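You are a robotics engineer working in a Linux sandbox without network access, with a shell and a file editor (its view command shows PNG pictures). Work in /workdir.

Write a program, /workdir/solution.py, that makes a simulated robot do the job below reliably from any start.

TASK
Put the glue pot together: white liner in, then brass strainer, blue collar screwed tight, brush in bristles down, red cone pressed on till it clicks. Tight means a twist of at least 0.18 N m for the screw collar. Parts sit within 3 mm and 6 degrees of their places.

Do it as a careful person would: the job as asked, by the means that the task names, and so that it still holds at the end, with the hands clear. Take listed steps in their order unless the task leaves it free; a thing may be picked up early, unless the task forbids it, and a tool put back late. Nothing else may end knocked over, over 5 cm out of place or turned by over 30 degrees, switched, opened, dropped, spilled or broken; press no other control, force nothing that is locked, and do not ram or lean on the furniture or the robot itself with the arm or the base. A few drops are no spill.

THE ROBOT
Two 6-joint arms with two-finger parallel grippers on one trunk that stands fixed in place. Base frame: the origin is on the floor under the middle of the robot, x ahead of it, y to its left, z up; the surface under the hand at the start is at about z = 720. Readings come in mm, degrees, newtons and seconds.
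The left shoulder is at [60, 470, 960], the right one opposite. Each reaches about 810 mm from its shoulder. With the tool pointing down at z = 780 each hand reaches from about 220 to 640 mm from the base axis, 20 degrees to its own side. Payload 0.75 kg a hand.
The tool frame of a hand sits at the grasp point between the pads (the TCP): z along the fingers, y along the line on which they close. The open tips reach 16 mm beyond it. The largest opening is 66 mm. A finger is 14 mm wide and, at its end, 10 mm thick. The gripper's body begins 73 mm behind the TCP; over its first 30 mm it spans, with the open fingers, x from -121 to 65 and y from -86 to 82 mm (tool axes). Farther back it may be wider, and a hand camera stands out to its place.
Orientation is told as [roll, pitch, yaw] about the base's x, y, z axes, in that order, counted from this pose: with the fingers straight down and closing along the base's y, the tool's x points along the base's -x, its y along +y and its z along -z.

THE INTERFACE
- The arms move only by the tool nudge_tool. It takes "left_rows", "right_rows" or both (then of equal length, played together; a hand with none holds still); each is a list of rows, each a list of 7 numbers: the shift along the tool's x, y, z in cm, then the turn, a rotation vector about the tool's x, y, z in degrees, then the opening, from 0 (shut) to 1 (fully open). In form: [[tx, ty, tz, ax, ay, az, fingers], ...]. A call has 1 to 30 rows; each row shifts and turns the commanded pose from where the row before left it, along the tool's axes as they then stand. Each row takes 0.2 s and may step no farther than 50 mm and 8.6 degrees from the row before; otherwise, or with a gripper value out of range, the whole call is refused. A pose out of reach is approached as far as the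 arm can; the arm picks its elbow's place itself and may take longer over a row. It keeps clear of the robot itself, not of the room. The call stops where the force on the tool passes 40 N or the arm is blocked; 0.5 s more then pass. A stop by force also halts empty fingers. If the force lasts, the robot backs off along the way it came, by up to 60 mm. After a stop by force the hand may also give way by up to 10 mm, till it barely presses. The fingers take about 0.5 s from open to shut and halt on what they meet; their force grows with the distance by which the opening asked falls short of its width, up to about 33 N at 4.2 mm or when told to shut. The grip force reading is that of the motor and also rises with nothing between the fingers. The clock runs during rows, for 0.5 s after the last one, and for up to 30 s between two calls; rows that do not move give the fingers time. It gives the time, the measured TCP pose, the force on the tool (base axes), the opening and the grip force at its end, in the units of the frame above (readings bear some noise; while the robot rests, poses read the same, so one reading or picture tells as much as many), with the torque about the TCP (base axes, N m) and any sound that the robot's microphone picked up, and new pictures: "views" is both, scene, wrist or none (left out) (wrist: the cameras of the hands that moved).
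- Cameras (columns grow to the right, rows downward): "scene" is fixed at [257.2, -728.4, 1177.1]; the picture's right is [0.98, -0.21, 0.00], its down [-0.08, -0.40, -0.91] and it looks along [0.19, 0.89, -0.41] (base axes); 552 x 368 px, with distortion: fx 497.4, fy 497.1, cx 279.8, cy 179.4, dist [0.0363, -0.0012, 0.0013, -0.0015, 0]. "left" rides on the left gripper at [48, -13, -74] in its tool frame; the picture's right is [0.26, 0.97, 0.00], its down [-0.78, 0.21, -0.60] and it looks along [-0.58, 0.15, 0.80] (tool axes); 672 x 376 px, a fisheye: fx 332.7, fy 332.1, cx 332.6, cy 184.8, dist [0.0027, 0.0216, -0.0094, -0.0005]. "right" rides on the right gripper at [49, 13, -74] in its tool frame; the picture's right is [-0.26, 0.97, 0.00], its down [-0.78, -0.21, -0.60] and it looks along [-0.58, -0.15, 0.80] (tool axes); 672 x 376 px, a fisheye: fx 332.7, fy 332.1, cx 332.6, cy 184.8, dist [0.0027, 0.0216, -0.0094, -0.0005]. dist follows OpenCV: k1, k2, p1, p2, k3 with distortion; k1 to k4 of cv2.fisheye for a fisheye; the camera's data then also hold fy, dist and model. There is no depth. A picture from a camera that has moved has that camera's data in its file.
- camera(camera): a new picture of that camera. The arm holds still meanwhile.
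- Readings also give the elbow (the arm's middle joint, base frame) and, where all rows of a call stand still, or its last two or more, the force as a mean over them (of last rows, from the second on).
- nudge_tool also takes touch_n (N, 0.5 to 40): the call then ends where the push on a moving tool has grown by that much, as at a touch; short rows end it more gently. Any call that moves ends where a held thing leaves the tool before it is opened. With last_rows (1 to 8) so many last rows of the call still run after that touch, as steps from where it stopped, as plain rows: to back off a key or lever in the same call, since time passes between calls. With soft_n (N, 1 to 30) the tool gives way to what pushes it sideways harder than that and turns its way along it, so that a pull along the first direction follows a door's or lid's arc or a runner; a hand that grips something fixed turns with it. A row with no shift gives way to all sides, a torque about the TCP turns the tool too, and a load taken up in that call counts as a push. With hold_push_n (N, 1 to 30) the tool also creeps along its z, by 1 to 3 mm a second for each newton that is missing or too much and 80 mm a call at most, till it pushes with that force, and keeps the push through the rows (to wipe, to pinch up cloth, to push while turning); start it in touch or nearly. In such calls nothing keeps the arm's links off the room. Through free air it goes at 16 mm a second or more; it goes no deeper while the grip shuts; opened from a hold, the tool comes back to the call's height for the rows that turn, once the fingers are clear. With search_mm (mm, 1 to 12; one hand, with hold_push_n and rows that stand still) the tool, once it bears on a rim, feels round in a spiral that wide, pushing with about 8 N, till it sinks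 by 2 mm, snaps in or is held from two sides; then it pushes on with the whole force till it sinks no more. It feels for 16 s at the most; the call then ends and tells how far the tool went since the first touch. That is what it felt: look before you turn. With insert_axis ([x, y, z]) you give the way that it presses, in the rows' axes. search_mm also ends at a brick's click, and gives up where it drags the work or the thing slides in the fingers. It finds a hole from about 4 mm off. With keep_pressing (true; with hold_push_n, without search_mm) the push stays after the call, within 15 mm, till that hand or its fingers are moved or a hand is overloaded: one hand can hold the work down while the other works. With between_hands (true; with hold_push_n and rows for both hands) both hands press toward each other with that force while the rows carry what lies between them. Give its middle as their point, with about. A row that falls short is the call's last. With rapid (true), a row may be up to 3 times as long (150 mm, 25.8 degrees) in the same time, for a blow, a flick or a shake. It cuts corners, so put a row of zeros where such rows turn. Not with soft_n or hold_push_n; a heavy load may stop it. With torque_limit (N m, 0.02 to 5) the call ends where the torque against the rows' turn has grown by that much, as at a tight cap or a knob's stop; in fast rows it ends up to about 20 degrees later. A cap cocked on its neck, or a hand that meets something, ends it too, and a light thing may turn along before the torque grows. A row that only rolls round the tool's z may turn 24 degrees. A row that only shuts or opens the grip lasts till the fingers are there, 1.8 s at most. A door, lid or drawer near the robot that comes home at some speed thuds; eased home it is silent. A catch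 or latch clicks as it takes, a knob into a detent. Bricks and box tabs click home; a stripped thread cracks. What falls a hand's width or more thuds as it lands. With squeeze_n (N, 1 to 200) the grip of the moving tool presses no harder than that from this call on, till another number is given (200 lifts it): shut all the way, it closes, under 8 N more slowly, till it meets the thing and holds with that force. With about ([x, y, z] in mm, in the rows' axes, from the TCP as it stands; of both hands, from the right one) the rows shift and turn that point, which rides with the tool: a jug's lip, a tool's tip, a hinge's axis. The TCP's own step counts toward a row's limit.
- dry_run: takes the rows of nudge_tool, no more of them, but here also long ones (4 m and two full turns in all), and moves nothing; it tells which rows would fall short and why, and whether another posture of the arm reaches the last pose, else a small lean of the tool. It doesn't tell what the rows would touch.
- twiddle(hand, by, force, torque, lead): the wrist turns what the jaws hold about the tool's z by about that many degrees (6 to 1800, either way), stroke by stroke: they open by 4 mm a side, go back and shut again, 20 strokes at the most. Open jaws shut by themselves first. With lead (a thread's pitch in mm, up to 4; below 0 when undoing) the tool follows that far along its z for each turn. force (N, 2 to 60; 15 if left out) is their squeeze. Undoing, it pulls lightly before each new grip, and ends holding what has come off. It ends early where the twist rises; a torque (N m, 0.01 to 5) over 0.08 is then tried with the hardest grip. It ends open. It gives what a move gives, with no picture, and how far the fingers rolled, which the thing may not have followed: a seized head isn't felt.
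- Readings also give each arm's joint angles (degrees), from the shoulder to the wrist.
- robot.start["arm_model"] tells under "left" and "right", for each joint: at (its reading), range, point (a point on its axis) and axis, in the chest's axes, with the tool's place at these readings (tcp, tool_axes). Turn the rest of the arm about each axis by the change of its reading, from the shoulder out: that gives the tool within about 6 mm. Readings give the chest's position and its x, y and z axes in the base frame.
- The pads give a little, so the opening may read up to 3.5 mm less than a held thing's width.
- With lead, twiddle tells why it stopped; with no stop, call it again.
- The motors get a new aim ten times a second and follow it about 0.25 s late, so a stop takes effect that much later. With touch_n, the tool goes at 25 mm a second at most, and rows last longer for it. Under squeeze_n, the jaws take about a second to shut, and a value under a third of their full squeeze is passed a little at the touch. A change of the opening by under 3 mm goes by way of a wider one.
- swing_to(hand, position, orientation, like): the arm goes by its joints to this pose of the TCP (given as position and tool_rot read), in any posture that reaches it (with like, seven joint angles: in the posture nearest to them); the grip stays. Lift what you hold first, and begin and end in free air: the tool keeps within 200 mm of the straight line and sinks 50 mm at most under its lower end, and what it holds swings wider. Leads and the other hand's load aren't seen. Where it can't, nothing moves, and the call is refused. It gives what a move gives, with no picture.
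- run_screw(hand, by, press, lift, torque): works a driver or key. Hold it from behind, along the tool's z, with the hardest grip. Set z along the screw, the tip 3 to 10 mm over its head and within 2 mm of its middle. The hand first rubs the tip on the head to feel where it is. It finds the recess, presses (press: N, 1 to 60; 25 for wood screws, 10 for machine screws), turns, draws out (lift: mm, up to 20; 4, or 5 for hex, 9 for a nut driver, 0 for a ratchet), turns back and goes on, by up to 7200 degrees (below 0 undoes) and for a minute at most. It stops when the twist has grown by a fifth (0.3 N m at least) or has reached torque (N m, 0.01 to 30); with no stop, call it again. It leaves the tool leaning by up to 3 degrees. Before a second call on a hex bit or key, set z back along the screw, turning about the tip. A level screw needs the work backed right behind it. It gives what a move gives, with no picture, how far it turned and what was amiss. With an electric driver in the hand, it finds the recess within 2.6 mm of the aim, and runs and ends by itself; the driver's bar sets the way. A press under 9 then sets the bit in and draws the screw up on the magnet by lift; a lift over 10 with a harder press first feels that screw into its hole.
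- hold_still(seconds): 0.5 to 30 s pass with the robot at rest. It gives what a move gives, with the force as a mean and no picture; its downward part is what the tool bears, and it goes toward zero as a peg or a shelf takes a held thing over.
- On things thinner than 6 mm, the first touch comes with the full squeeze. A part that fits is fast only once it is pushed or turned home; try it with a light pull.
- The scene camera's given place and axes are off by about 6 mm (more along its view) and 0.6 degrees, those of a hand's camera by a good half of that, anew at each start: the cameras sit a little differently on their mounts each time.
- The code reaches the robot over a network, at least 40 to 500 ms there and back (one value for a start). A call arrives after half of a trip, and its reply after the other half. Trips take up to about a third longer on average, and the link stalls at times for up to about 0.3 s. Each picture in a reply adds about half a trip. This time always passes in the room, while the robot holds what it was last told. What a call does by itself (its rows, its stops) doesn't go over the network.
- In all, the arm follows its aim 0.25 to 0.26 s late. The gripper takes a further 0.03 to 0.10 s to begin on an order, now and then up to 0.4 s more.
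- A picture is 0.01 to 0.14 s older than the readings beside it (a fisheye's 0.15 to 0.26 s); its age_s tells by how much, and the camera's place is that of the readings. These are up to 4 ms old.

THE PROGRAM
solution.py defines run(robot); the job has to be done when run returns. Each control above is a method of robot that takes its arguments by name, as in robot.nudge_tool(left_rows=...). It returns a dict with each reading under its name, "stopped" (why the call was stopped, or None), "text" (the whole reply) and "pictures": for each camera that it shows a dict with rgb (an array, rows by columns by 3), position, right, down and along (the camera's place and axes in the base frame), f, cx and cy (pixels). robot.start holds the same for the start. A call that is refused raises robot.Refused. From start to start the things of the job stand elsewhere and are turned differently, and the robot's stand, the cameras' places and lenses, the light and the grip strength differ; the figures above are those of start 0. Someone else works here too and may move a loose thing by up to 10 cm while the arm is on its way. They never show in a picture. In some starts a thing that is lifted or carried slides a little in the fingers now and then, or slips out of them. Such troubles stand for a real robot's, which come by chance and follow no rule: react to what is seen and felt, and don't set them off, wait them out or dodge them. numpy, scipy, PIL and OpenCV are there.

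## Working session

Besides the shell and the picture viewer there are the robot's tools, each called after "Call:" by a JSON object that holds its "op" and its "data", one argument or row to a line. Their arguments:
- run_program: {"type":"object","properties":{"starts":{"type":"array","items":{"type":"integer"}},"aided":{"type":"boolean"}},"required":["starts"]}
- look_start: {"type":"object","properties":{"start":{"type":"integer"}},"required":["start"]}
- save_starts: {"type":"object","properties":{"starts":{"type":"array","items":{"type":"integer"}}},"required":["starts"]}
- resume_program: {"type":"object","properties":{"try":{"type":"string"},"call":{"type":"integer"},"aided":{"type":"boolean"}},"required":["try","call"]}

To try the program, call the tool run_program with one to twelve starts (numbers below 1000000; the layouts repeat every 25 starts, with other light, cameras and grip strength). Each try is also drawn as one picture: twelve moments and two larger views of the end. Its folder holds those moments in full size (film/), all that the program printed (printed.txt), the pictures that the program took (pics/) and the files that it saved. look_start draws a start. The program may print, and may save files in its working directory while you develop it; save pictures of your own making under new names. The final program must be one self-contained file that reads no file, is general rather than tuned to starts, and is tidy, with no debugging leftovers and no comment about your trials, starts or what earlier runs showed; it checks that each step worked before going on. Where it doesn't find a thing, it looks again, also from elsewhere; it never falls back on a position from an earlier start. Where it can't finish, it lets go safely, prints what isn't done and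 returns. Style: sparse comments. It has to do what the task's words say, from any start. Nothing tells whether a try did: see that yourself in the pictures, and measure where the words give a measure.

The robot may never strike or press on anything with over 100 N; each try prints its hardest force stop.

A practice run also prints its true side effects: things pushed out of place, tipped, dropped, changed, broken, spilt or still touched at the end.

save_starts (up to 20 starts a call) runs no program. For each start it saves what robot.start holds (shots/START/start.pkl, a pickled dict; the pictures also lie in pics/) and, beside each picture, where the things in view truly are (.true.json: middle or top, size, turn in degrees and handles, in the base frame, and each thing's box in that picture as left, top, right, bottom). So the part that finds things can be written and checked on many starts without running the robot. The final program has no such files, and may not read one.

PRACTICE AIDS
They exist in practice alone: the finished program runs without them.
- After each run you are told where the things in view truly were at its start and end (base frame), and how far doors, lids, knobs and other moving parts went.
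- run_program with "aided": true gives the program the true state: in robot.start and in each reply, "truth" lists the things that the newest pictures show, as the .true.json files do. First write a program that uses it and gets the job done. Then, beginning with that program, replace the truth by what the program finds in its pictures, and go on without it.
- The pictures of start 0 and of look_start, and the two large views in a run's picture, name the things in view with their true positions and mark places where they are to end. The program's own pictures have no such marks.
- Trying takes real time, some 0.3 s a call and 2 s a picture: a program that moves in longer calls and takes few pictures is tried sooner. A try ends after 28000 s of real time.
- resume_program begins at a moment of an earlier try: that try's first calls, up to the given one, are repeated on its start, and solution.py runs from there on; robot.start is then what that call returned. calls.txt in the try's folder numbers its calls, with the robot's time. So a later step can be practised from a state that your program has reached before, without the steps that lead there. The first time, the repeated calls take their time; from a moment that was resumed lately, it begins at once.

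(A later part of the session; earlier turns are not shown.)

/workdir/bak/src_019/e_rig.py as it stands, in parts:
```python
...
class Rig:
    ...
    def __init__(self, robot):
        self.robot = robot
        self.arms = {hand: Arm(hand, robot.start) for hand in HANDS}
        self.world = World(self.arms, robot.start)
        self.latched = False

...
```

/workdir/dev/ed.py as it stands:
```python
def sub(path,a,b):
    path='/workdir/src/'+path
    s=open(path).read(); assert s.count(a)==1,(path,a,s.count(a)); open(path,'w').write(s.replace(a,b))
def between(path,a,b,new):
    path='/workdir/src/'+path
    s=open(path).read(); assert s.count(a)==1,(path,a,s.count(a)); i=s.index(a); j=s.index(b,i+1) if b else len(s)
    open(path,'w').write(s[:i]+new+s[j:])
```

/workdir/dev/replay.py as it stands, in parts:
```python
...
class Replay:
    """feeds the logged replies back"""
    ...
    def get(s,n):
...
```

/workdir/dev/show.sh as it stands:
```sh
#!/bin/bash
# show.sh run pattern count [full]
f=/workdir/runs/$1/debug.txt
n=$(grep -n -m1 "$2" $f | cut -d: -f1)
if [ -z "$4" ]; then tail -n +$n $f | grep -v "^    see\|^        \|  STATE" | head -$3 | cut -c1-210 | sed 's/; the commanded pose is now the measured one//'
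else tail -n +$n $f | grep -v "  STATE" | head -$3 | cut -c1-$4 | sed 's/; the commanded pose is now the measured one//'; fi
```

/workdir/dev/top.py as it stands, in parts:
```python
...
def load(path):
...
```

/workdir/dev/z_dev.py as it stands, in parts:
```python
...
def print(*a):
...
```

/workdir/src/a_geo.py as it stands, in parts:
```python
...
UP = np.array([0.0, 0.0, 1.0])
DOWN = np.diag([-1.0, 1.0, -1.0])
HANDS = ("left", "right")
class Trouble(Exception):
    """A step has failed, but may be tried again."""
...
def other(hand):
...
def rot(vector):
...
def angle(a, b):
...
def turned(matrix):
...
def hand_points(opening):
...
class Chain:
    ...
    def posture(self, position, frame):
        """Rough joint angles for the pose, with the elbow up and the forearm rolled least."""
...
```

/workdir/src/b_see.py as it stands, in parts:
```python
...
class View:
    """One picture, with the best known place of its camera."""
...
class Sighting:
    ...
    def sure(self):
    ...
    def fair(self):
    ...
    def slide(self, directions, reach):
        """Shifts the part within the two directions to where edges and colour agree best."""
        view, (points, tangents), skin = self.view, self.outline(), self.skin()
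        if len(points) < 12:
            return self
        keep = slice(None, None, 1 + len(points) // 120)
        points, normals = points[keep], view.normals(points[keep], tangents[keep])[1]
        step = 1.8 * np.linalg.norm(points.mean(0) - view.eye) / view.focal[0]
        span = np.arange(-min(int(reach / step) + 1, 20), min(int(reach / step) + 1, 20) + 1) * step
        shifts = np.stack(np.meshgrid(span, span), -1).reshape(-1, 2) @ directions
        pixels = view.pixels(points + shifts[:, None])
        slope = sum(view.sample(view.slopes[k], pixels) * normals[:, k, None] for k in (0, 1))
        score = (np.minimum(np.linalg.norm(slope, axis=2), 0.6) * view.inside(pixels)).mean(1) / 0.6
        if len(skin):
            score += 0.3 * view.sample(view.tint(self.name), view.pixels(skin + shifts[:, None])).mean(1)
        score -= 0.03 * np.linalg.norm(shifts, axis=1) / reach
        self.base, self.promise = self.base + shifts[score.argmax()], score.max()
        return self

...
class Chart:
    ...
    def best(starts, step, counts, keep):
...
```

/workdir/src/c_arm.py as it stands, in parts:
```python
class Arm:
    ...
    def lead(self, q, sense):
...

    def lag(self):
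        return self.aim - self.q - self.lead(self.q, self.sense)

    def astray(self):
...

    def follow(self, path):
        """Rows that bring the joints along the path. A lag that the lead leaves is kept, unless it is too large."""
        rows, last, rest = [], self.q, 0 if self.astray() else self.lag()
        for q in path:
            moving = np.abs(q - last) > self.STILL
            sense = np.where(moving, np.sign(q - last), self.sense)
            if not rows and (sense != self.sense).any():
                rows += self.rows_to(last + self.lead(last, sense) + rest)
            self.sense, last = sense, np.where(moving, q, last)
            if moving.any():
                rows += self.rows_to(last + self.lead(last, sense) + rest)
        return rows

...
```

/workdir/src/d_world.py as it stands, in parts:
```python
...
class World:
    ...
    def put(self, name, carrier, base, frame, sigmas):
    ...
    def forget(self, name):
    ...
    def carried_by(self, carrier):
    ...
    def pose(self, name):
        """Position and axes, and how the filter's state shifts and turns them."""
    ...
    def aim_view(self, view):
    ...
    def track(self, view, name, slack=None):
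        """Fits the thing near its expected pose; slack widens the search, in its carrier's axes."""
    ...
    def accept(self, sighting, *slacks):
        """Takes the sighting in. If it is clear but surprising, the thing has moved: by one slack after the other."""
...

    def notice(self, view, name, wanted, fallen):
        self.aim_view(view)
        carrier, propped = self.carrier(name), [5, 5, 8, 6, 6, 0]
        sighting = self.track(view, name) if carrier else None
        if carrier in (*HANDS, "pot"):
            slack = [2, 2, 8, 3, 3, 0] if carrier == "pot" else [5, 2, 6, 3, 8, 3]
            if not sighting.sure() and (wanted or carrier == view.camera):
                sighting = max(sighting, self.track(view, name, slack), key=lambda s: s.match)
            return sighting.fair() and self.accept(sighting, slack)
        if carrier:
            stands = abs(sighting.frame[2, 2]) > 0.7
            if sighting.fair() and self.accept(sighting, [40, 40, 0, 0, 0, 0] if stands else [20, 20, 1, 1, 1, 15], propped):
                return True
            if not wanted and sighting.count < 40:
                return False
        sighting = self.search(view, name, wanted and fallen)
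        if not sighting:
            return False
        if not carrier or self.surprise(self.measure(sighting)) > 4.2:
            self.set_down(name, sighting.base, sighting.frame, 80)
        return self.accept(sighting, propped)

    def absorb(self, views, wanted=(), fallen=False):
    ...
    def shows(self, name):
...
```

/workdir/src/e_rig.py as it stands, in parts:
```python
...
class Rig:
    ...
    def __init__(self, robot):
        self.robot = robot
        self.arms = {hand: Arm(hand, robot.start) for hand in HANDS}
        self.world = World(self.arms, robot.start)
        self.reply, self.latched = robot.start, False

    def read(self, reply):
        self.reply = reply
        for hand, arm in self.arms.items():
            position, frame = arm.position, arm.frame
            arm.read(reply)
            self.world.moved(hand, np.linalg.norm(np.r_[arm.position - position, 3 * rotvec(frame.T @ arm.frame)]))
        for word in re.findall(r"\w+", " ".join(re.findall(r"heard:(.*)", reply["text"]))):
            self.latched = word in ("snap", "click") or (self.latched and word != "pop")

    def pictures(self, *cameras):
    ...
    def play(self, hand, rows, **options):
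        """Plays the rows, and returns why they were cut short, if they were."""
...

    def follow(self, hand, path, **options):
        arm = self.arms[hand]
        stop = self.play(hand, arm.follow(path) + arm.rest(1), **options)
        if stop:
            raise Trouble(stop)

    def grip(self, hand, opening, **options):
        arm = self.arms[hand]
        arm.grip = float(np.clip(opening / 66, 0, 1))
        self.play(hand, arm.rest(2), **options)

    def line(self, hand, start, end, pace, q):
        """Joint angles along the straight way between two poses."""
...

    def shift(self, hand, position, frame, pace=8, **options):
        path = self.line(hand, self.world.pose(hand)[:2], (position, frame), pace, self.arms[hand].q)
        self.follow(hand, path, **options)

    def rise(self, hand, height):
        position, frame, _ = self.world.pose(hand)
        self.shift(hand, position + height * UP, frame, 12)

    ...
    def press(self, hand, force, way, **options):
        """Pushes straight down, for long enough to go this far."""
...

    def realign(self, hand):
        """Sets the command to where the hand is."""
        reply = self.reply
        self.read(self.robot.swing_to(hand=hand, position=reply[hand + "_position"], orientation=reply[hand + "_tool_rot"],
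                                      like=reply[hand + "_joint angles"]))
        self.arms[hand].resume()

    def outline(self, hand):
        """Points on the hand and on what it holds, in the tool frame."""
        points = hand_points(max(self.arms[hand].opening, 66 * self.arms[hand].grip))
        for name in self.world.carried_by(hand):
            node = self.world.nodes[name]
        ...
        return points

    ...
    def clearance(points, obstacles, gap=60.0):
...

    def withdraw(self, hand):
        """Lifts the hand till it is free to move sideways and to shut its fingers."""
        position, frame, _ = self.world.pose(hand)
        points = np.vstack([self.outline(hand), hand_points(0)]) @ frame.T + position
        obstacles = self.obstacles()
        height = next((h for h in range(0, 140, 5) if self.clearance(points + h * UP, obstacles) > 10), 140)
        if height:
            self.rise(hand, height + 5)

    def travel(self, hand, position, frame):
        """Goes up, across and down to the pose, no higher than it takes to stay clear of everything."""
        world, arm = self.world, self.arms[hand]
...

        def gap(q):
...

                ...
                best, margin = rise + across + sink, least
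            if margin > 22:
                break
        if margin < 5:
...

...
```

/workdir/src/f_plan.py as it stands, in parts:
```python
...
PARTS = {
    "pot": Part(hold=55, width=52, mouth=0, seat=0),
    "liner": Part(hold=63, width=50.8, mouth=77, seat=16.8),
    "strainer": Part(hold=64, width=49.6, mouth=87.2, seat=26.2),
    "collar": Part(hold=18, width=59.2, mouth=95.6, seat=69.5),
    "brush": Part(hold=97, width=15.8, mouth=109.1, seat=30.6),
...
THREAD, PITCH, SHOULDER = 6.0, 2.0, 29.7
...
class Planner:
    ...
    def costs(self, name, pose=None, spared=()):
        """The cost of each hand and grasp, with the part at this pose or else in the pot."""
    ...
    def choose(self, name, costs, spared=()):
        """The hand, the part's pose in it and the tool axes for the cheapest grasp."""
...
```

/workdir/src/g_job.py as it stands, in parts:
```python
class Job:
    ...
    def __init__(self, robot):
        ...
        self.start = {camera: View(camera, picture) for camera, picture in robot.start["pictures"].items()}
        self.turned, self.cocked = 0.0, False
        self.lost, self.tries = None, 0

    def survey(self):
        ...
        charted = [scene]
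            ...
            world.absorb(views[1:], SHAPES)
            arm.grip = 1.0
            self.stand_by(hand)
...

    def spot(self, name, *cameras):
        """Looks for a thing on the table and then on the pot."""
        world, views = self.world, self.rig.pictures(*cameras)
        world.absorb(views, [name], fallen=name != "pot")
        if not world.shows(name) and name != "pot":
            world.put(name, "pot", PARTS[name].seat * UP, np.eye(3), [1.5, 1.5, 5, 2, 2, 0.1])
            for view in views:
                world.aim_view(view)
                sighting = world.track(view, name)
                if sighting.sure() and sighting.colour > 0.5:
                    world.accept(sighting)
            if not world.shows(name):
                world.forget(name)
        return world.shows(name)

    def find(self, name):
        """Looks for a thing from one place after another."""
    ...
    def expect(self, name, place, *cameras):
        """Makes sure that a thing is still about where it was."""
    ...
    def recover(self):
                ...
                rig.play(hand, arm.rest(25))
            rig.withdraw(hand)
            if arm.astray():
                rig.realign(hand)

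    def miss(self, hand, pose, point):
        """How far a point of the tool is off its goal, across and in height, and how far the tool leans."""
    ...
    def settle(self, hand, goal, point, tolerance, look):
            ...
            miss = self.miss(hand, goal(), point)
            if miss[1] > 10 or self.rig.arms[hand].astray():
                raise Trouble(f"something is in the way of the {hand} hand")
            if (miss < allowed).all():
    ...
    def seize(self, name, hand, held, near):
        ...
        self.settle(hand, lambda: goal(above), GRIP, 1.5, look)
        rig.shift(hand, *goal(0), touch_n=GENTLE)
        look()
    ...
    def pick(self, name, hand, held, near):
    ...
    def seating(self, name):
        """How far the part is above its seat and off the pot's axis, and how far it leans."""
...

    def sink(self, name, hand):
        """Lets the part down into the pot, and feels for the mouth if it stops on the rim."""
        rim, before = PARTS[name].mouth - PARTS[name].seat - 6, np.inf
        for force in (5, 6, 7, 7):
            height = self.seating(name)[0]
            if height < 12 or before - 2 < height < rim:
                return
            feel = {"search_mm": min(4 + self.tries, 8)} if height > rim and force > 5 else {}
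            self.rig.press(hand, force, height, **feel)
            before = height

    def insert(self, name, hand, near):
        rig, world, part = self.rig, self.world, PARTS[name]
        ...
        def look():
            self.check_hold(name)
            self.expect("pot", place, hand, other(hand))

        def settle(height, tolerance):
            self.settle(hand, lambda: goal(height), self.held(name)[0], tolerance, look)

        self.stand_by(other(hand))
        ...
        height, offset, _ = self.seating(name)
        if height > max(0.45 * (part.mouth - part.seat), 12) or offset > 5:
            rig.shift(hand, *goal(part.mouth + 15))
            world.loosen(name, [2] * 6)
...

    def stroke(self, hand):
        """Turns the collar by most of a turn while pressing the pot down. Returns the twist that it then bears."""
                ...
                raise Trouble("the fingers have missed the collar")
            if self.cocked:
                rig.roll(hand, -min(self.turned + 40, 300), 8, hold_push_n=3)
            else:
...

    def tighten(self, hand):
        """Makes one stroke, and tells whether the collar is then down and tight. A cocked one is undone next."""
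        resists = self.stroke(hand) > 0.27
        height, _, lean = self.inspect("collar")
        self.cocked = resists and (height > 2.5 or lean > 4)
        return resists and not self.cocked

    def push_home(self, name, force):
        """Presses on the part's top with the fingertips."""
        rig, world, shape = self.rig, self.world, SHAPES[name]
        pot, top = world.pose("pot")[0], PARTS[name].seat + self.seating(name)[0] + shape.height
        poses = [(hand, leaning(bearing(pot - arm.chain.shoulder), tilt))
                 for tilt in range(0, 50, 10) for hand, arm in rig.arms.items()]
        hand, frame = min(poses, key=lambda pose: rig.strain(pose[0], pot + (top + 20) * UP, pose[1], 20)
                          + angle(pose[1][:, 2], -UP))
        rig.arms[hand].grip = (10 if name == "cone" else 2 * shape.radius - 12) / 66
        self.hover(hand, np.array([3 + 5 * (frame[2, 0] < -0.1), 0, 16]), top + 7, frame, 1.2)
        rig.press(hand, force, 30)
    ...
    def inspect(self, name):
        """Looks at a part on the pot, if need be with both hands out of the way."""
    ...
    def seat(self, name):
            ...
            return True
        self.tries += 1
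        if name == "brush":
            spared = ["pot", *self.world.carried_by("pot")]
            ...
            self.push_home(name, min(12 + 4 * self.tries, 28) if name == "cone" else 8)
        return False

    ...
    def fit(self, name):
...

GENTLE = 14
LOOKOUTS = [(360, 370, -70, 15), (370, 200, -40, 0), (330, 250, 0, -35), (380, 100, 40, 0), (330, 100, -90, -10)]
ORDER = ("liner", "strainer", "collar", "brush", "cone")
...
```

View /workdir/runs/021_start18/film.png

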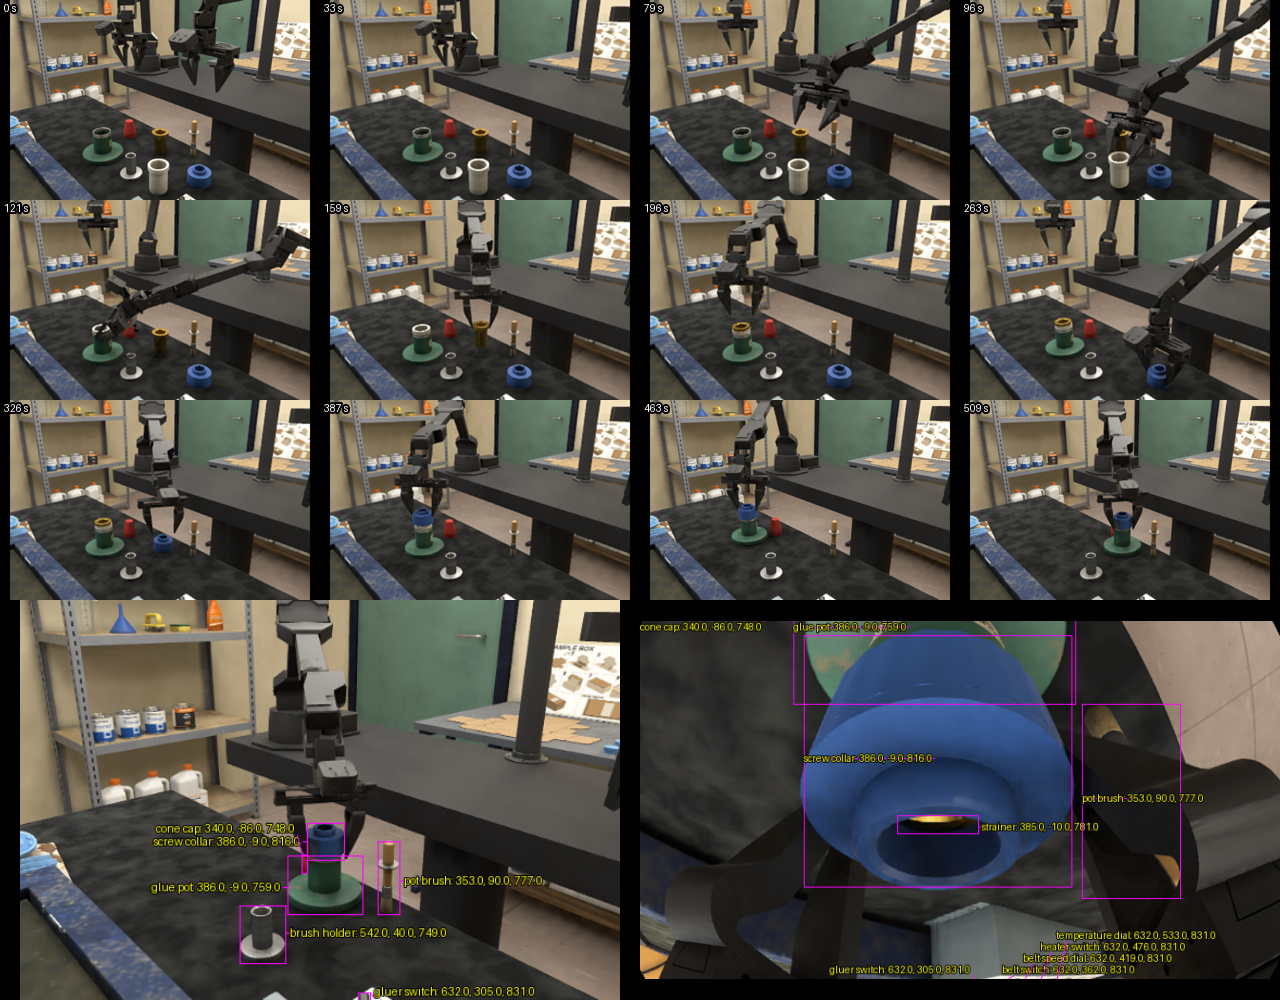

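```bash
cd /workdir; cat > dev/tr.py <<'E'
import pickle,sys,numpy as np
np.set_printoptions(suppress=True,precision=1,linewidth=220)
L=pickle.load(open(f'/workdir/runs/{sys.argv[1]}/log.pkl','rb'))
N={'glue pot':'pot','liner':'lin','strainer':'str','pot brush':'bru','screw collar':'col','cone cap':'con'}
want=sys.argv[4].split(',') if len(sys.argv)>4 else N.values()
for i in range(int(sys.argv[2]),min(len(L),int(sys.argv[3]))):
    m,kw,r=L[i]
    if 'views' in kw:print(i,' | '.join(f"{N[t['name']]}{np.array(t['centre'])}t{t['tilt']}y{t['yaw']:.0f}" for t in r.get('truth') or [] if N.get(t['name']) in want))
E
python dev/tr.py 021_start18 100 166 pot,lin,str,col; grep -v "^    see\|^        \|  STATE\|LAG" runs/021_start18/debug.txt | cut -c1-150 | sed -n '/^#124/,/^#150/p'; python dev/tr.py 021_start8 72 92 pot,lin,str,col
```

```text
100 pot[ 523. -121.  759.]t0y-107 | lin[ 523. -121.  772.]t0y165 | str[ 524. -121.  781.]t0y-70 | col[385.  -7. 762.]t1y113
102 pot[ 532. -131.  774.]t17y-107 | lin[ 536. -134.  788.]t19y168 | str[ 538. -137.  797.]t21y-69 | col[ 515. -106.  859.]t5y93
103 pot[ 523. -123.  759.]t0y-106 | lin[ 523. -123.  772.]t0y166 | str[ 523. -122.  781.]t0y-84 | col[ 527. -121.  861.]t4y92
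107 pot[ 523. -123.  759.]t0y-106 | lin[ 522. -123.  773.]t1y163 | str[ 523. -123.  781.]t1y-84 | col[ 523. -122.  830.]t4y93
111 pot[ 524. -123.  759.]t0y-106 | lin[ 523. -122.  773.]t0y164 | str[ 523. -122.  781.]t0y-83 | col[ 524. -123.  816.]t0y93
115 pot[ 524. -123.  759.]t0y-106 | lin[ 523. -123.  773.]t0y164 | str[ 522. -122.  781.]t0y-84 | col[ 525. -123.  857.]t7y92
118 pot[ 524. -123.  759.]t0y-106 | lin[ 523. -122.  772.]t0y164 | str[ 522. -122.  781.]t0y-83 | col[ 521. -123.  827.]t1y92
120 pot[ 523. -123.  759.]t0y-106 | lin[ 523. -122.  772.]t0y164 | str[ 523. -123.  781.]t0y-83 | col[ 522. -122.  831.]t1y93
123 pot[ 524. -123.  759.]t0y-106 | lin[ 523. -122.  773.]t0y164 | str[ 523. -122.  781.]t0y-83 | col[ 524. -123.  816.]t0y93
128 pot[ 519. -128.  763.]t4y-96 | lin[ 517. -128.  776.]t4y174 | str[ 516. -129.  785.]t4y-73 | col[ 516. -130.  820.]t4y92
133 pot[ 507. -141.  761.]t2y-90 | lin[ 506. -141.  774.]t2y-180 | str[ 505. -142.  783.]t2y-67 | col[ 506. -142.  818.]t2y92
137 pot[ 501. -151.  761.]t2y-90 | lin[ 500. -151.  775.]t2y-180 | str[ 500. -151.  783.]t2y-67 | col[ 500. -152.  818.]t2y92
142 pot[ 494. -160.  761.]t1y-86 | lin[ 493. -160.  774.]t1y-176 | str[ 492. -161.  783.]t1y-63 | col[ 493. -161.  818.]t1y92
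143 pot[ 495. -159.  762.]t2y-86 | str[ 494. -160.  784.]t2y-63 | col[ 494. -160.  819.]t2y92
148 pot[ 487. -167.  764.]t4y-88 | str[ 485. -168.  786.]t4y-66 | col[ 484. -170.  821.]t4y92
153 pot[ 471. -179.  760.]t1y-80 | str[ 470. -179.  782.]t1y-58 | col[ 471. -179.  817.]t1y92
154 pot[ 471. -179.  760.]t1y-80 | str[ 470. -180.  782.]t1y-58 | col[ 471. -180.  817.]t1y92
159 pot[ 462. -184.  761.]t2y-73 | str[ 461. -185.  782.]t2y-51 | col[ 461. -185.  817.]t2y92
160 pot[ 462. -184.  761.]t2y-73 | str[ 461. -185.  783.]t2y-51 | col[ 461. -185.  818.]t2y92
165 pot[386.  -9. 759.]t0y-49 | str[386. -10. 781.]t0y-27 | col[386.  -9. 816.]t0y112
#124 t400.4 nudge r n7  p[ 519.3 -128.2  835.1] F[ -6.9  -5.4 -17.3] Tz0.0 op57.8/32.7 
With the collar: the collar does not go in.
#125 t402.1 nudge r n5  p[ 511.8 -132.2  837.9] F[ -6.1  -4.3 -17.5] Tz0.0 op57.8/32.9 
#126 t402.9 swing r n0 positi=[511.8, -132.2, 837.9] orient=[0.0, -3.1, 38.9] like=[36.7, 48.4, 0.0, 56.6, 0.1, 72.1, -2.2] p[ 509.5 -132.7  832.2] F[
STEP insert collar right
#127 t405.6 nudge r n9  p[ 519.8 -132.2  835.4] F[ -0.4   1.3 -13.5] Tz0.01 op57.9/33.0 
#129 t410.9 nudge r n12  p[ 517.8 -135.7  835.4] F[10.8  8.5 -1.2] Tz0.03 op57.9/33.1 
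    miss [ 1.5 14.1  0.8]
With the collar: something is in the way of the right hand.
#130 t412.8 nudge r n6  p[ 509.2 -141.3  833.9] F[ -0.4  -0.5 -19.8] Tz0.04 op57.9/33.1 
#131 t413.7 swing r n0 positi=[509.2, -141.3, 833.9] orient=[-0.3, -8.3, 39.3] like=[36.1, 42.9, 0.0, 68.1, 0.2, 60.7, -3.2] p[ 508.7 -140.7  832.7] F
STEP insert collar right
#132 t415.5 nudge r n6  p[ 509.2 -144.2  832.8] F[  7.9   6.3 -19.6] Tz0.01 op58.0/33.0 
With the collar: the pot has moved.
#134 t420.6 nudge r n7  p[ 502.4 -150.5  835. ] F[ -5.2  -2.6 -18.5] Tz0.02 op58.0/33.3 
#135 t421.5 swing r n0 positi=[502.4, -150.5, 835.0] orient=[-0.5, -4.6, 38.7] like=[35.9, 43.1, 0.0, 67.2, -0.3, 65.2, -2.7] p[ 500.9 -151.5  831.7] 
STEP insert collar right
#136 t423.4 nudge r n6  p[ 504.2 -153.3  833.4] F[  4.    2.7 -21.6] Tz-0.01 op57.8/32.8 
#138 t429.1 nudge r n11  p[ 505.6 -158.6  833.1] F[ 8.1  6.4 -1.8] Tz0.05 op57.8/32.9 
    miss [ 2.9 13.4  1. ]
With the collar: something is in the way of the right hand.
#139 t431.0 nudge r n6  p[ 497.8 -163.6  834.6] F[ -2.1  -1.4 -19.4] Tz0.02 op57.8/33.2 
#140 t431.9 swing r n0 positi=[497.8, -163.6, 834.6] orient=[-0.5, -4.3, 39.2] like=[35.1, 41.0, 0.0, 71.3, -0.2, 63.4, -4.0] p[ 498.1 -163.4  833.3] 
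STEP insert collar right
#141 t433.8 nudge r n6  p[ 496.7 -162.8  833.5] F[  3.9   2.9 -20.4] Tz0.02 op57.8/33.5 
#144 t443.3 nudge r n11  p[ 493.6 -170.7  833.3] F[ 8.7  4.6 -2.1] Tz0.01 op57.8/33.6 
    miss [ 5.1 14.6  1.6]
With the collar: something is in the way of the right hand.
#145 t445.2 nudge r n6  p[ 485.4 -176.   834.6] F[ -1.7  -1.2 -18.6] Tz0.03 op57.8/33.1 
#146 t446.1 swing r n0 positi=[485.4, -176.0, 834.6] orient=[-0.7, -3.7, 39.7] like=[34.8, 38.0, 0.0, 76.8, -0.5, 61.6, -4.7] p[ 485.4 -176.1  833.6] 
STEP insert collar right
#147 t448.0 nudge r n6  p[ 487.1 -172.2  837.1] F[  4.2   3.3 -20.1] Tz0.02 op57.8/32.8 
#149 t453.4 nudge r n12  p[ 482.2 -174.5  834.4] F[ 9.4  8.2 -2.9] Tz0.07 op57.7/33.5 
    miss [ 5.  17.4  1.6]
With the collar: something is in the way of the right hand.
#150 t455.3 nudge r n6  p[ 472.5 -179.8  836.1] F[ -1.1  -0.5 -20.5] Tz0.02 op57.7/33.0 
72 pot[486. -71. 759.]t0y-2 | lin[486. -71. 773.]t0y152 | str[485. -72. 781.]t0y29 | col[487. -69. 863.]t0y79
76 pot[486. -71. 759.]t0y-2 | lin[486. -71. 773.]t0y152 | str[485. -72. 781.]t0y29 | col[488. -70. 842.]t0y79
80 pot[486. -71. 759.]t0y-2 | lin[486. -70. 772.]t0y151 | str[487. -69. 781.]t1y31 | col[488. -67. 827.]t1y79
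83 pot[486. -71. 759.]t0y-2 | lin[486. -70. 773.]t0y151 | str[486. -69. 781.]t0y30 | col[488. -71. 868.]t0y79
86 pot[486. -71. 759.]t0y-2 | lin[486. -70. 773.]t0y151 | str[486. -69. 781.]t0y30 | col[487. -71. 843.]t0y79
88 pot[486. -71. 759.]t0y-2 | lin[486. -70. 773.]t0y151 | str[487. -69. 781.]t0y31 | col[487. -69. 818.]t0y79
```

```bash
cd /workdir; dev/show.sh 021_start18 "^#98 " 32 420; python - <<'E'
import pickle,numpy as np
np.set_printoptions(suppress=True,precision=2,linewidth=220)
L=pickle.load(open('runs/021_start18/log.pkl','rb'))
print(np.array(L[101][1]['right_rows'])); print(L[100][2]['right_joint angles'],L[101][2]['right_joint angles'],L[101][2]['text'])
E
```

```text
#98 t333.1 nudge r n2  p[393.1  -7.5 743.6] F[0.9 1.2 2.9] Tz-0.01 op58.0/33.5 
#99 t334.9 nudge r n6  p[390.  -10.3 765.2] F[ 6.5 10.  -4.7] Tz0.02 op58.0/32.8 
    see #100 r:col(590,0.75,1.7) r:pot(202,0.70,1.1) r:hol(29,1.00,1.3)
        pot*[ 529.3 -120.4  720.4][0.1 0. ] T[-6.3 -0.7  0.1]t0y-107 | str?[ 530.1 -120.3  746.1][-0.2 -0.2] at[ 0.8  0.  25.7] T[-5.9 -0.6  0.2]t0y-70 | col*[390.4  -6.7 742.3][0.5 0.5] in[ 7.4  0.1 24. ][-10.1  -0.2 -56.4] T[-5.5 -0.5 -0.1]t1y113
STEP insert collar right
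#101 t340.2 nudge r n14  p[ 518.7 -109.   874.4] F[-6.8  3.5 -4. ] Tz-0.04 op57.8/33.1 
    see #102 r:hol(44,0.98,1.6) l:bru(77,0.89,2.3) l:con(39,1.00,1.7) l:hol(90,0.88,1.3)
        pot?[ 529.5 -120.3  720.4][0.1 0. ] T[  2.5 -10.7  15.1]t17y-107 | str?[ 530.3 -120.2  746.1][-0.2 -0.2] at[ 0.8  0.  25.7] T[  7.8 -16.6  16.2]t21y-69 | col?[ 520.3 -105.5  851.1][ 0. -1.] in[ 7.3  0.1 24. ][-10.1  -0.2 -56.4] pot[ -9.2  14.8 130.7] T[ -5.3  -0.2 -11.9]t5y93
    see #103 l:pot(133,0.78,5.2) l:str(60,0.76,3.6) l:bru(77,0.91,1.9) l:con(39,0.99,1.7) l:hol(90,0.87,0.7) r:str(107,0.87,6.7) r:hol(53,1.00,1.4) s:pot(159,0.79,5.9) s:lin(42,0.81,1.7) s:bru(72,0.95,2.0) s:con(40,1.00,1.5) s:hol(98,0.89,1.1)
        pot*[ 529.3 -122.6  720.6][0.1 0. ] T[-6.4 -0.4 -0.1]t0y-106 | str*[ 534.4 -125.5  747.5][-0.2 -0.8] at[ 5.  -2.9 27. ] T[-11.3   4.   -1.2]t0y-84 | col?[ 532.3 -119.9  853.3][-0.8 -0.2] in[ 7.4  0.1 24. ][-10.1  -0.2 -56.4] pot[  3.    2.8 132.8] T[ -5.   -1.1 -12.1]t4y92
#104 t350.3 nudge r n9  p[ 529.9 -127.6  850.2] F[ 6.9  2.6 13.8] Tz0.09 op57.8/32.6 
    miss [2.6 3.5 0.2]
    LAG right 9.5
#105 t352.7 nudge r n9  p[ 525.3 -126.   838. ] F[3.7 1.6 2.9] Tz0.04 op57.8/32.4 
    miss [3.1 8.7 0.8]
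#106 t355.2 nudge r n9  p[ 527.4 -125.   845.5] F[2.4 1.5 2.1] Tz0.03 op57.8/32.7 
    miss [1.  1.2 0.1]
    see #107 r:pot(220,0.74,0.5) l:pot(143,0.74,1.2) l:lin(39,0.69,1.3) l:bru(75,0.87,2.3) l:con(39,1.00,0.7) l:hol(90,0.86,1.6)
        pot*[ 529.6 -122.4  720.5][0.1 0. ] T[-6.6 -0.6  0. ]t0y-106 | str?[ 534.7 -125.3  747.5][-0.2 -0.8] at[ 5.1 -2.9 27. ] T[-11.6   2.8  -1.2]t1y-84 | col?[ 528.6 -122.   821.7][0.2 0.1] in[ 7.4  0.1 24. ][-10.1  -0.2 -56.4] pot[ -1.    0.4 101.2] T[ -5.6  -0.1 -11.5]t4y93
    miss [1.2 1.4 0.1]
    seating collar [31.7  1.2  0.1]
#108 t361.3 nudge r n16 hold_p=5 p[ 528.2 -124.5  833.4] F[ 1.2 -0.5  6.5] Tz-0.07 op57.8/33.6 
    seating collar [20.   1.   0.5]
#109 t364.3 nudge r n12 hold_p=6 p[ 528.  -124.8  830.8] F[1.3 0.9 7. ] Tz0.0 op57.8/33.4 
    seating collar [17.3  0.7  0.4]
#110 t367.1 nudge r n11 hold_p=7 p[ 528.1 -124.8  830.8] F[3.6 1.6 9.2] Tz0.09 op57.8/33.0 
    seating collar [17.4  0.7  0.5]
    see #111 r:pot(227,0.62,2.8) l:pot(151,0.63,2.3) l:bru(75,0.88,2.1) l:con(39,1.00,1.4) l:hol(90,0.85,1.1)
        pot*[ 529.5 -122.3  720.5][0.1 0. ] T[-5.5 -0.7  0. ]t0y-106 | str?[ 534.6 -125.1  747.4][-0.1 -0.8] at[ 5.2 -2.9 26.9] T[-11.6   3.6  -1.1]t0y-83 | col?[ 530.  -121.7  807.2][-0.3 -0. ] in[ 7.3  0.1 24. ][-10.1  -0.2 -56.4] pot[ 0.6  0.6 86.8] T[ -5.9  -1.3 -11. ]t0y93
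    seating collar [17.3  0.7  0.3]
#112 t371.4 nudge r n7  p[ 524.9 -126.4  850. ] F[ 1.5  1.6 -5.2] Tz0.01 op57.8/33.2 
With the collar: the collar does not go in.
[[-0.58 -0.05 -0.39  0.08 -0.9  -0.    0.  ]
 [-0.14 -0.01 -0.99 -0.   -0.   -0.    0.  ]
 [-0.29 -0.02 -1.99 -0.   -0.01 -0.01  0.  ]
 [-0.14 -0.01 -1.   -0.   -0.   -0.    0.  ]
 [-0.02 -0.64 -0.15  0.39  0.05  0.35  0.  ]
 [-0.11 -1.57 -0.56  0.3  -0.08  2.28  0.  ]
 [-0.14 -2.45 -0.81  0.6  -0.05  2.66  0.  ]
 [-0.15 -2.99 -1.    0.68 -0.07  3.3   0.  ]
 [-0.14 -3.19 -1.07  0.73 -0.07  3.52  0.  ]
 [-0.13 -3.01 -1.01  0.69 -0.07  3.31  0.  ]
 [-0.12 -2.46 -0.83  0.57 -0.05  2.71  0.  ]
 [-0.09 -1.59 -0.54  0.32 -0.04  1.51  0.  ]
 [-0.02 -0.58 -0.15  0.19  0.03  0.87  0.  ]
 [ 0.    0.    0.    0.    0.    0.    0.  ]]
[54.2, 51.7, 0.0, 65.3, 0.3, 55.6, -5.4] [38.1, 46.2, 0.0, 54.0, 0.3, 70.9, -1.6] time: 340.2
left_position: [350.2, 371.9, 980.8]
left_tool_rot: [1.8, -21.9, -75.5]
left_wrist_force: [2.2, 0.7, -1.1]
left_wrist_torque: [0.04, 0.02, 0.0]
left_opening: 66.0
left_finger_force: 0.1
left_joint angles: [6.0, -14.3, 0.0, 123.6, 22.3, 62.8, -78.1]
left_elbow: [44.3, 473.9, 1264.4]
right_position: [518.7, -109.0, 874.4]
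right_tool_rot: [0.1, -8.9, 39.5]
right_wrist_force: [-6.8, 3.5, -4.0]
right_wrist_torque: [0.36, 0.06, -0.04]
right_opening: 57.8
right_finger_force: 33.1
right_joint angles: [38.1, 46.2, 0.0, 54.0, 0.3, 70.9, -1.6]
right_elbow: [262.0, -312.3, 1125.6]
right joints allow a turn about the tool's z of: [170.0, -170.0]
chest position: [-0.0, -0.0, 960.0]
chest axes: [[1.0, 0.0, 0.0001], [0.0, 1.0, -0.0001], [-0.0001, 0.0001, 1.0]]
```

```bash
cd /workdir; python - <<'E'
import glob,re,numpy as np
for f in sorted(glob.glob('runs/01[5-9]_*/debug.txt')+glob.glob('runs/02*/debug.txt')):
    last={};out=[];n=0;see=''
    for l in open(f):
        if l.startswith('    see'):see=l.split()[1]
        if l.startswith('STEP pick'):last={}
        for m in re.finditer(r'(\w{3})([*?])\[[^\]]*\]\[[^\]]*\] in\[([^\]]*)\]\[([^\]]*)\]',l):
            v=np.array((m[3]+' '+m[4]).split(),float);n+=1
            if m[2]=='?':out.append(f'{see}{m[1]}?')
            if m[1] in last and (np.abs(v-last[m[1]])[:3].max()>2.5 or np.abs(v-last[m[1]])[3:].max()>3):out.append(f'{see}{m[1]}{(v-last[m[1]]).round(1)}')
            last[m[1]]=v
    print(f[5:-10],n,' '.join(out)[:400])
E
```

```text
015_start1 0 
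016_start1 0 
017_start0 8 #30lin[ 2.9 -0.2 -2.1 -2.6  0.2  1.8]
017_start2 22 
017_start3 0 
018_start0 24 #23lin? #26lin[ 4.8 -0.3  0.4  0.2  0.9 -0.1] #31lin[-5.3 -4.1 -0.4 -0.3 -1.   0.2] #54str[-0.6  0.1  3.3  1.8 -0.1 -1.3]
018_start1 25 
018_start11 12 
018_start12 22 
018_start13 25 #51str[ 4.6  0.4 -1.5 -4.2 -0.4  1.3]
018_start18 26 
018_start20 47 #21lin? #35lin? #38lin? #41lin? #44lin? #47lin? #49lin? #52lin? #55lin? #58lin? #63lin? #71lin? #75lin? #88lin[-3.7  0.7 -2.   2.6 -2.   0.3] #116str? #118str? #125str? #130str? #133str? #135str? #138str? #141str? #143str? #146str? #149str? #153str? #156str? #159str? #162str? #165str? #168str? #170str? #173str? #176str? #181str? #184str? #187str? #191str? #194str?
018_start3 22 
018_start4 23 #146bru[ 3.7 -0.3  0.9 -1.8  0.1  1.1]
018_start5 22 
018_start7 23 
018_start9 22 #190con[ 1.3 -0.1 -0.2 -3.7 -0.4  3.1]
019_start0 12 
019_start11 13 
019_start13 22 
021_start0 27 #164bru[ 0.3 -0.4  3.5  0.4  0.3 -0.2]
021_start11 15 #61str[ 3.1 -0.  -1.4 -2.8  0.   1.1]
021_start12 23 
021_start18 31 #102col? #103col? #107col? #111col? #115col? #118col? #120col? #123col? #128col? #133col? #137col? #142col? #143col? #148col? #153col? #154col? #159col? #160col? #165col?
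021_start20 23 
021_start8 26 
```

```bash
cd /workdir/dev; python - <<'E'
from ed import *
# lag is always kept
between('c_arm.py','    def lag(','        for q in path','''    def follow(self, path):
        """Rows that bring the joints along the path. A lag that the lead leaves is kept."""
        rows, last, rest = [], self.q, self.aim - self.q - self.lead(self.q, self.sense)
''')
between('e_rig.py','    def realign(','    def outline','')
sub('e_rig.py','self.reply, self.latched = robot.start, False','self.latched = False')
sub('e_rig.py','''        self.reply = reply
''','')
sub('e_rig.py','''    def follow(self, hand, path, **options):
        arm = self.arms[hand]
        stop = self.play(hand, arm.follow(path) + arm.rest(1), **options)''','''    def follow(self, hand, path):
        arm = self.arms[hand]
        stop = self.play(hand, arm.follow(path) + arm.rest(1))''')
sub('e_rig.py','''    def grip(self, hand, opening, **options):''','''    def grip(self, hand, opening):''')
sub('e_rig.py','''self.play(hand, arm.rest(2), **options)''','''self.play(hand, arm.rest(2))''')
between('e_rig.py','    def shift(','    def rise','''    def shift(self, hand, position, frame, pace=8):
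        self.follow(hand, self.line(hand, self.world.pose(hand)[:2], (position, frame), pace, self.arms[hand].q))

''')
between('e_rig.py','    def withdraw(','    def travel','''    def withdraw(self, hand):
        """Lifts the hand till it is free to move sideways and to shut its fingers."""
        for _ in range(3):
            position, frame, _ = self.world.pose(hand)
            points, obstacles = np.vstack([self.outline(hand), hand_points(0)]) @ frame.T + position, self.obstacles()
            height = next((h for h in range(0, 100, 5) if self.clearance(points + h * UP, obstacles) > 10), 100)
            if not height:
                return
            self.rise(hand, height + 8)

''')
sub('e_rig.py','''            if margin > 22:
''','''            if margin > min(40 if world.carried_by(hand) else 25, gap(rise[-1]) + 20, gap(best[-1]) - 1):
''')
s=open('/workdir/src/g_job.py').read()
s=s.replace(', touch_n=GENTLE','').replace('GENTLE = 14\n','')
open('/workdir/src/g_job.py','w').write(s)
E
grep -n "def travel" -A32 ../src/e_rig.py
```

```text
145:    def travel(self, hand, position, frame):
146-        """Goes up, across and down to the pose, no higher than it takes to stay clear of everything."""
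147-        world, arm = self.world, self.arms[hand]
148-        start, points, obstacles = world.pose(hand)[:2], self.outline(hand), self.obstacles()
149-        origin, axes = world.pose(other(hand))[:2]
150-        neighbour = cKDTree(self.outline(other(hand)) @ axes.T + origin)
151-
152-        def gap(q):
153-            at, axes, _ = arm.chain.forward(q + world.offsets(hand))
154-            placed = points @ axes.T + at
155-            return min(self.clearance(placed, obstacles), self.headroom(placed),
156-                       neighbour.query(placed[::5], distance_upper_bound=100)[0].min() - 15)
157-
158-        best, margin = None, -np.inf
159-        for level in min(start[0][2], position[2]) + np.arange(0, 260, 20):
160-            above, beyond = ((np.r_[p[:2], max(p[2], level)], f) for p, f in (start, (position, frame)))
161-            rise = self.line(hand, start, above, 25, arm.q) if level > start[0][2] else [arm.q]
162-            top = world.joints_for(hand, self.within_reach(hand, *beyond), frame)
163-            sink = self.line(hand, beyond, (position, frame), 25, top) if level > position[2] else []
164-            count = 2 + int(np.abs((top - rise[-1]) * [1, 1, 1, 0.6, 0.6, 0.3]).max() / 2.5)
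165-            across = list(rise[-1] + eased(count)[:, None] * (top - rise[-1]))
166-            least = min(map(gap, across[::2] + [top]))
167-            if least > margin:
168-                best, margin = rise + across + sink, least
169-            if margin > min(40 if world.carried_by(hand) else 25, gap(rise[-1]) + 20, gap(best[-1]) - 1):
170-                break
171-        if margin < 5:
172-            raise Trouble(f"there is no free way for the {hand} hand")
173-        self.follow(hand, best)
174-
175-    def strain(self, hand, position, frame, rise):
176-        """How awkward a pose is that has to be left straight upwards; infinite if it is impossible."""
177-        chain = self.arms[hand].chain
```

```bash
cd /workdir/dev; python - <<'E'
from ed import *
sub('e_rig.py','''            if margin > min(40 if world.carried_by(hand) else 25, gap(rise[-1]) + 20, gap(best[-1]) - 1):
''','''            if margin > (40 if world.carried_by(hand) else 25):
''')
sub('e_rig.py','''            if least > margin:
''','''            if least > margin + 1:
''')
sub('g_job.py','''            rig.withdraw(hand)
            if arm.astray():
                rig.realign(hand)
''','''            rig.withdraw(hand)
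''')
sub('g_job.py','''            if miss[1] > 10 or self.rig.arms[hand].astray():
''','''            if attempt and miss[1] > 10:
''')
between('g_job.py','    def sink(','    def insert','''    def sink(self, name, hand):
        """Lets the part down into the pot, and feels its way where it is held up."""
        before = np.inf
        for force in (5, 6, 7, 7, 7):
            height = self.seating(name)[0]
            if height < 12:
                return
            feel = {"search_mm": min(4 + self.tries, 8)} if height > before - 3 else {}
            self.rig.press(hand, force, height, **feel)
            before = height

''')
sub('g_job.py','''            self.expect("pot", place, hand, other(hand))

        def settle(height''','''            self.expect("pot", place, hand, other(hand))
            if not world.shows(name):
                raise Trouble(f"the {name} does not show in the hand")

        def settle(height''')
sub('g_job.py','''        if height > max(0.45 * (part.mouth - part.seat), 12) or offset > 5:
''','''        if height > 0.75 * (part.mouth - part.seat) or offset > 6:
''')
between('g_job.py','    def stroke(','        arm.grip = 1.0','''    def stroke(self, hand, undo):
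        """Turns the collar by most of a turn while pressing the pot down. Returns the twist that it then bears."""
        rig, world, arm = self.rig, self.world, self.rig.arms[hand]
        top = PARTS["collar"].seat + self.seating("collar")[0] + SHOULDER
        middle = arm.chain.senses[5] * arm.chain.posture(world.pose("pot")[0] + top * UP, DOWN)[5]
        heading = middle + (-160 if undo else 160)
''')
sub('g_job.py','''            if self.cocked:
''','''            if undo:
''')
between('g_job.py','    def tighten(','    def push_home','''    def tighten(self, hand):
        """Tells whether the collar is down and tight, or else goes on with it. If it resists too early, it is undone."""
        height, _, lean = self.inspect("collar")
        if self.resists and height < 2.5 and lean < 4:
            return True
        if height > THREAD + 5:
            self.retake("collar")
        else:
            self.resists = self.stroke(hand, undo=self.resists) > 0.27
        return False

    def retake(self, name):
        self.tries += 1
        spared = ["pot", *self.world.carried_by("pot")]
        self.pick(name, *self.planner.choose(name, self.planner.costs(name), spared))

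''')
sub('g_job.py','self.turned, self.cocked = 0.0, False','self.turned, self.resists = 0.0, False')
between('g_job.py','''        self.tries += 1
        if name == "brush":''','        return False','''        if name == "brush" or (self.tries > 2 and height > 8):
            self.retake(name)
        else:
            self.tries += 1
            self.push_home(name, min(12 + 4 * self.tries, 28) if name == "cone" else 8)
''')
between('g_job.py','    def spot(','    def find','''    def spot(self, name, *cameras):
        """Looks for a thing on the table and then on the pot."""
        world, views = self.world, self.rig.pictures(*cameras)
        world.absorb(views, [name], fallen=name != "pot")
        if name == "pot" or world.shows(name):
            return world.shows(name)
        for height, view in product(np.arange(PARTS[name].seat, PARTS[name].mouth + 10, 12), views):
            world.put(name, "pot", height * UP, np.eye(3), [2, 2, 5, 3, 3, 0.1])
            world.aim_view(view)
            sighting = world.track(view, name)
            if sighting.sure() and sighting.colour > 0.5 and world.accept(sighting):
                return True
        world.forget(name)
        return False

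''')
between('d_world.py','    def notice(','        if carrier:\n            stands','''    def regain(self, view, name):
        """Fits a thing that has slid or swung between the fingers."""
        (base, frame, _), (position, axes, _) = self.pose(name), self.pose(self.carrier(name))
        guesses = [self.sighting(view, name, position + turn @ (base - position), turn @ frame).slide(axes.T[::2], 18)
                   for turn in (rot(swing * axes[:, 1]) for swing in range(-48, 49, 8))]
        spread = turned(axes) @ np.diag([5, 2, 5, 3, 8, 3.0]) ** 2 @ turned(axes).T
        return max((guess.fit(spread, (8, 6, 4, 3, 2, 2)) for guess in sorted(guesses, key=lambda s: -s.promise)[:4]),
                   key=lambda s: s.match * (s.count >= 40))

    def notice(self, view, name, wanted, fallen):
        self.aim_view(view)
        carrier, propped = self.carrier(name), [5, 5, 8, 6, 6, 0]
        sighting = self.track(view, name) if carrier else None
        if carrier in HANDS:
            if not sighting.sure() and carrier == view.camera:
                sighting = max(sighting, self.regain(view, name), key=lambda s: s.match)
            return sighting.fair() and self.accept(sighting, [5, 2, 6, 3, 8, 3], [20, 1, 20, 3, 40, 3])
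        if carrier == "pot":
            slack = [2, 2, 8, 3, 3, 0]
            if not sighting.sure() and wanted:
                sighting = max(sighting, self.track(view, name, slack), key=lambda s: s.match)
            return sighting.fair() and self.accept(sighting, slack)
''')
sub('b_see.py','''        step = 1.8 * np.linalg.norm(points.mean(0) - view.eye) / view.focal[0]
        span = np.arange(-min(int(reach / step) + 1, 20), min(int(reach / step) + 1, 20) + 1) * step
''','''        step = np.clip(reach / 20, 1.8, 3.5) * np.linalg.norm(points.mean(0) - view.eye) / view.focal[0]
        span = np.arange(-min(int(reach / step) + 1, 20), min(int(reach / step) + 1, 20) + 1) * step
''') if 0 else None
sub('b_see.py','''        step = 1.8 * np.linalg.norm(points.mean(0) - view.eye) / view.focal[0]
        span = np.arange(-min(int(reach / step) + 1, 20), min(int(reach / step) + 1, 20) + 1) * step
''','''        pixel = np.linalg.norm(points.mean(0) - view.eye) / view.focal[0]
        step = np.clip(reach / 20, 1.8 * pixel, 3 * pixel)
        count = min(int(reach / step) + 1, 20)
        span = np.arange(-count, count + 1) * step
''')
E
cd ..; sed -i '/^_lag = /d; /LAG/d' dev/z_dev.py; ./build.sh z_dev; cat dev/replay.py; ls runs/021_start18/pics | head; ls runs/021_start18
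```

```text
from fc import *
class Replay:
    """feeds the logged replies back"""
    Refused=RuntimeError
    def __init__(s,run):
        s.L=log(run);s.n=0;fs={c:iter(sorted(glob.glob(f'/workdir/runs/{run}/pics/*_{c}.png'))) for c in('left','right','scene')}
        s.files=[{c:next(fs[c]) for c in l[2]['pictures']} for l in s.L];s.start=s.get(0)
    def get(s,n):
        r=dict(s.L[n][2]);r['pictures']={c:dict(p,rgb=cv2.imread(s.files[n][c])[:,:,::-1]) for c,p in r['pictures'].items()};return r
def survey_world(run,upto=12):
    R=Replay(run);rig=Rig(R);w=rig.world;st=[View(c,R.start['pictures'][c]) for c in('scene','right','left')];w.absorb(st);kept=[st[0]]
    for n in range(1,upto+1):
        r=R.get(n);rig.read(r);vs=[View(c,p) for c,p in r['pictures'].items()]
        if vs:w.absorb(vs,SHAPES);kept+=vs
    st[0].eye,st[0].axes,_=w.pose('scene camera')
    return rig,kept
000_left.json
000_left.png
000_right.json
000_right.png
000_scene.json
000_scene.png
003_left.json
003_left.png
005_left.json
005_left.png
calls.txt
debug.txt
film
film.png
log.pkl
pics
printed.txt
solution.py
state100.pkl
state23.pkl
state32.pkl
state33.pkl
state45.pkl
state56.pkl
state57.pkl
state70.pkl
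state80.pkl
state87.pkl
```

```bash
cd /workdir/dev; cat > rg.py <<'E'
from replay import *
import time,copy as cp
def load(path):
    class U(pickle.Unpickler):
        def persistent_load(s,k):return None if k=='ROBOT' else globals()[k]
    return U(open(path,'rb')).load()
if __name__=='__main__':
  rng=np.random.default_rng(0)
  for run in sys.argv[1:]:
    R=Replay(run)
    for f in sorted(glob.glob(f'/workdir/runs/{run}/state*.pkl')):
        j=load(f);w=j.world;n=int(f.split('state')[1][:-4])
        for h in HANDS:
            for name in w.carried_by(h):
                r=R.get(n)
                if h not in r['pictures']:continue
                v=View(h,r['pictures'][h]);out=[];t=time.time()
                for k in range(6):
                    w2=cp.deepcopy(w);nd=w2.nodes[name];sw=rng.uniform(-35,35);T=rot([0,sw,0]);d=rng.uniform(-12,12,3)*[1,0,1]
                    nd.base,nd.frame=T@nd.base+d,T@nd.frame
                    ok=w2.notice(v,name,False,False)
                    out.append(f"{'ok' if ok else 'NO'} {np.linalg.norm(nd.base-w.nodes[name].base):.1f}/{angle(nd.frame[:,2],w.nodes[name].frame[:,2]):.1f}")
                print(run,n,name,' | '.join(out),round((time.time()-t)/6,1),flush=True)
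E
OMP_NUM_THREADS=1 python rg.py 021_start18 021_start8 021_start20
```

```text
021_start18 100 collar ok 0.0/0.0 | ok 0.1/0.0 | ok 0.0/0.0 | ok 0.0/0.0 | ok 0.0/0.0 | ok 0.1/0.0 1.1
021_start18 23 liner ok 0.1/0.0 | ok 0.1/0.0 | ok 0.1/0.0 | ok 0.1/0.0 | ok 0.1/0.0 | ok 0.0/0.0 1.4
021_start18 45 strainer ok 0.1/0.0 | ok 0.1/0.0 | ok 0.1/0.0 | ok 0.1/0.0 | ok 0.1/0.0 | ok 0.1/0.0 1.4
021_start18 80 collar ok 0.1/0.0 | ok 0.1/0.0 | ok 0.1/0.0 | ok 0.1/0.0 | ok 0.1/0.1 | ok 0.1/0.0 1.6
021_start8 166 brush ok 0.7/0.4 | ok 1.1/0.6 | ok 0.7/0.4 | ok 0.8/0.4 | ok 0.3/0.2 | ok 0.5/0.3 1.5
021_start8 21 liner ok 0.1/0.0 | ok 0.0/0.0 | ok 0.0/0.0 | ok 0.0/0.0 | ok 0.0/0.0 | ok 0.1/0.0 1.5
021_start8 220 cone ok 1.6/2.4 | ok 1.6/2.4 | ok 1.6/2.5 | ok 1.6/2.4 | ok 1.6/2.5 | ok 1.6/2.3 1.4
021_start8 50 strainer NO 25.3/26.7 | ok 0.0/0.0 | ok 0.0/0.0 | ok 0.0/0.0 | ok 0.0/0.0 | ok 0.0/0.0 1.4
021_start8 70 collar ok 0.1/0.0 | ok 0.1/0.0 | ok 0.1/0.0 | ok 0.0/0.0 | ok 0.0/0.0 | ok 0.1/0.1 1.5
021_start20 129 brush ok 0.1/0.0 | ok 0.1/0.0 | ok 0.1/0.0 | ok 0.2/0.1 | ok 0.1/0.0 | ok 0.1/0.0 1.3
021_start20 156 cone ok 0.0/0.0 | ok 0.0/0.0 | ok 0.0/0.0 | ok 0.0/0.0 | ok 0.0/0.0 | ok 0.0/0.0 1.6
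021_start20 21 liner ok 0.1/0.1 | ok 0.1/0.0 | ok 0.1/0.0 | ok 0.1/0.0 | ok 0.1/0.0 | ok 0.1/0.0 1.6
021_start20 40 strainer ok 0.1/0.0 | ok 0.1/0.0 | ok 0.0/0.0 | ok 0.0/0.0 | ok 0.0/0.0 | ok 0.0/0.0 1.5
021_start20 60 collar ok 0.1/0.0 | ok 0.0/0.0 | ok 0.0/0.0 | ok 0.0/0.0 | ok 0.0/0.0 | ok 0.1/0.0 2.1
```

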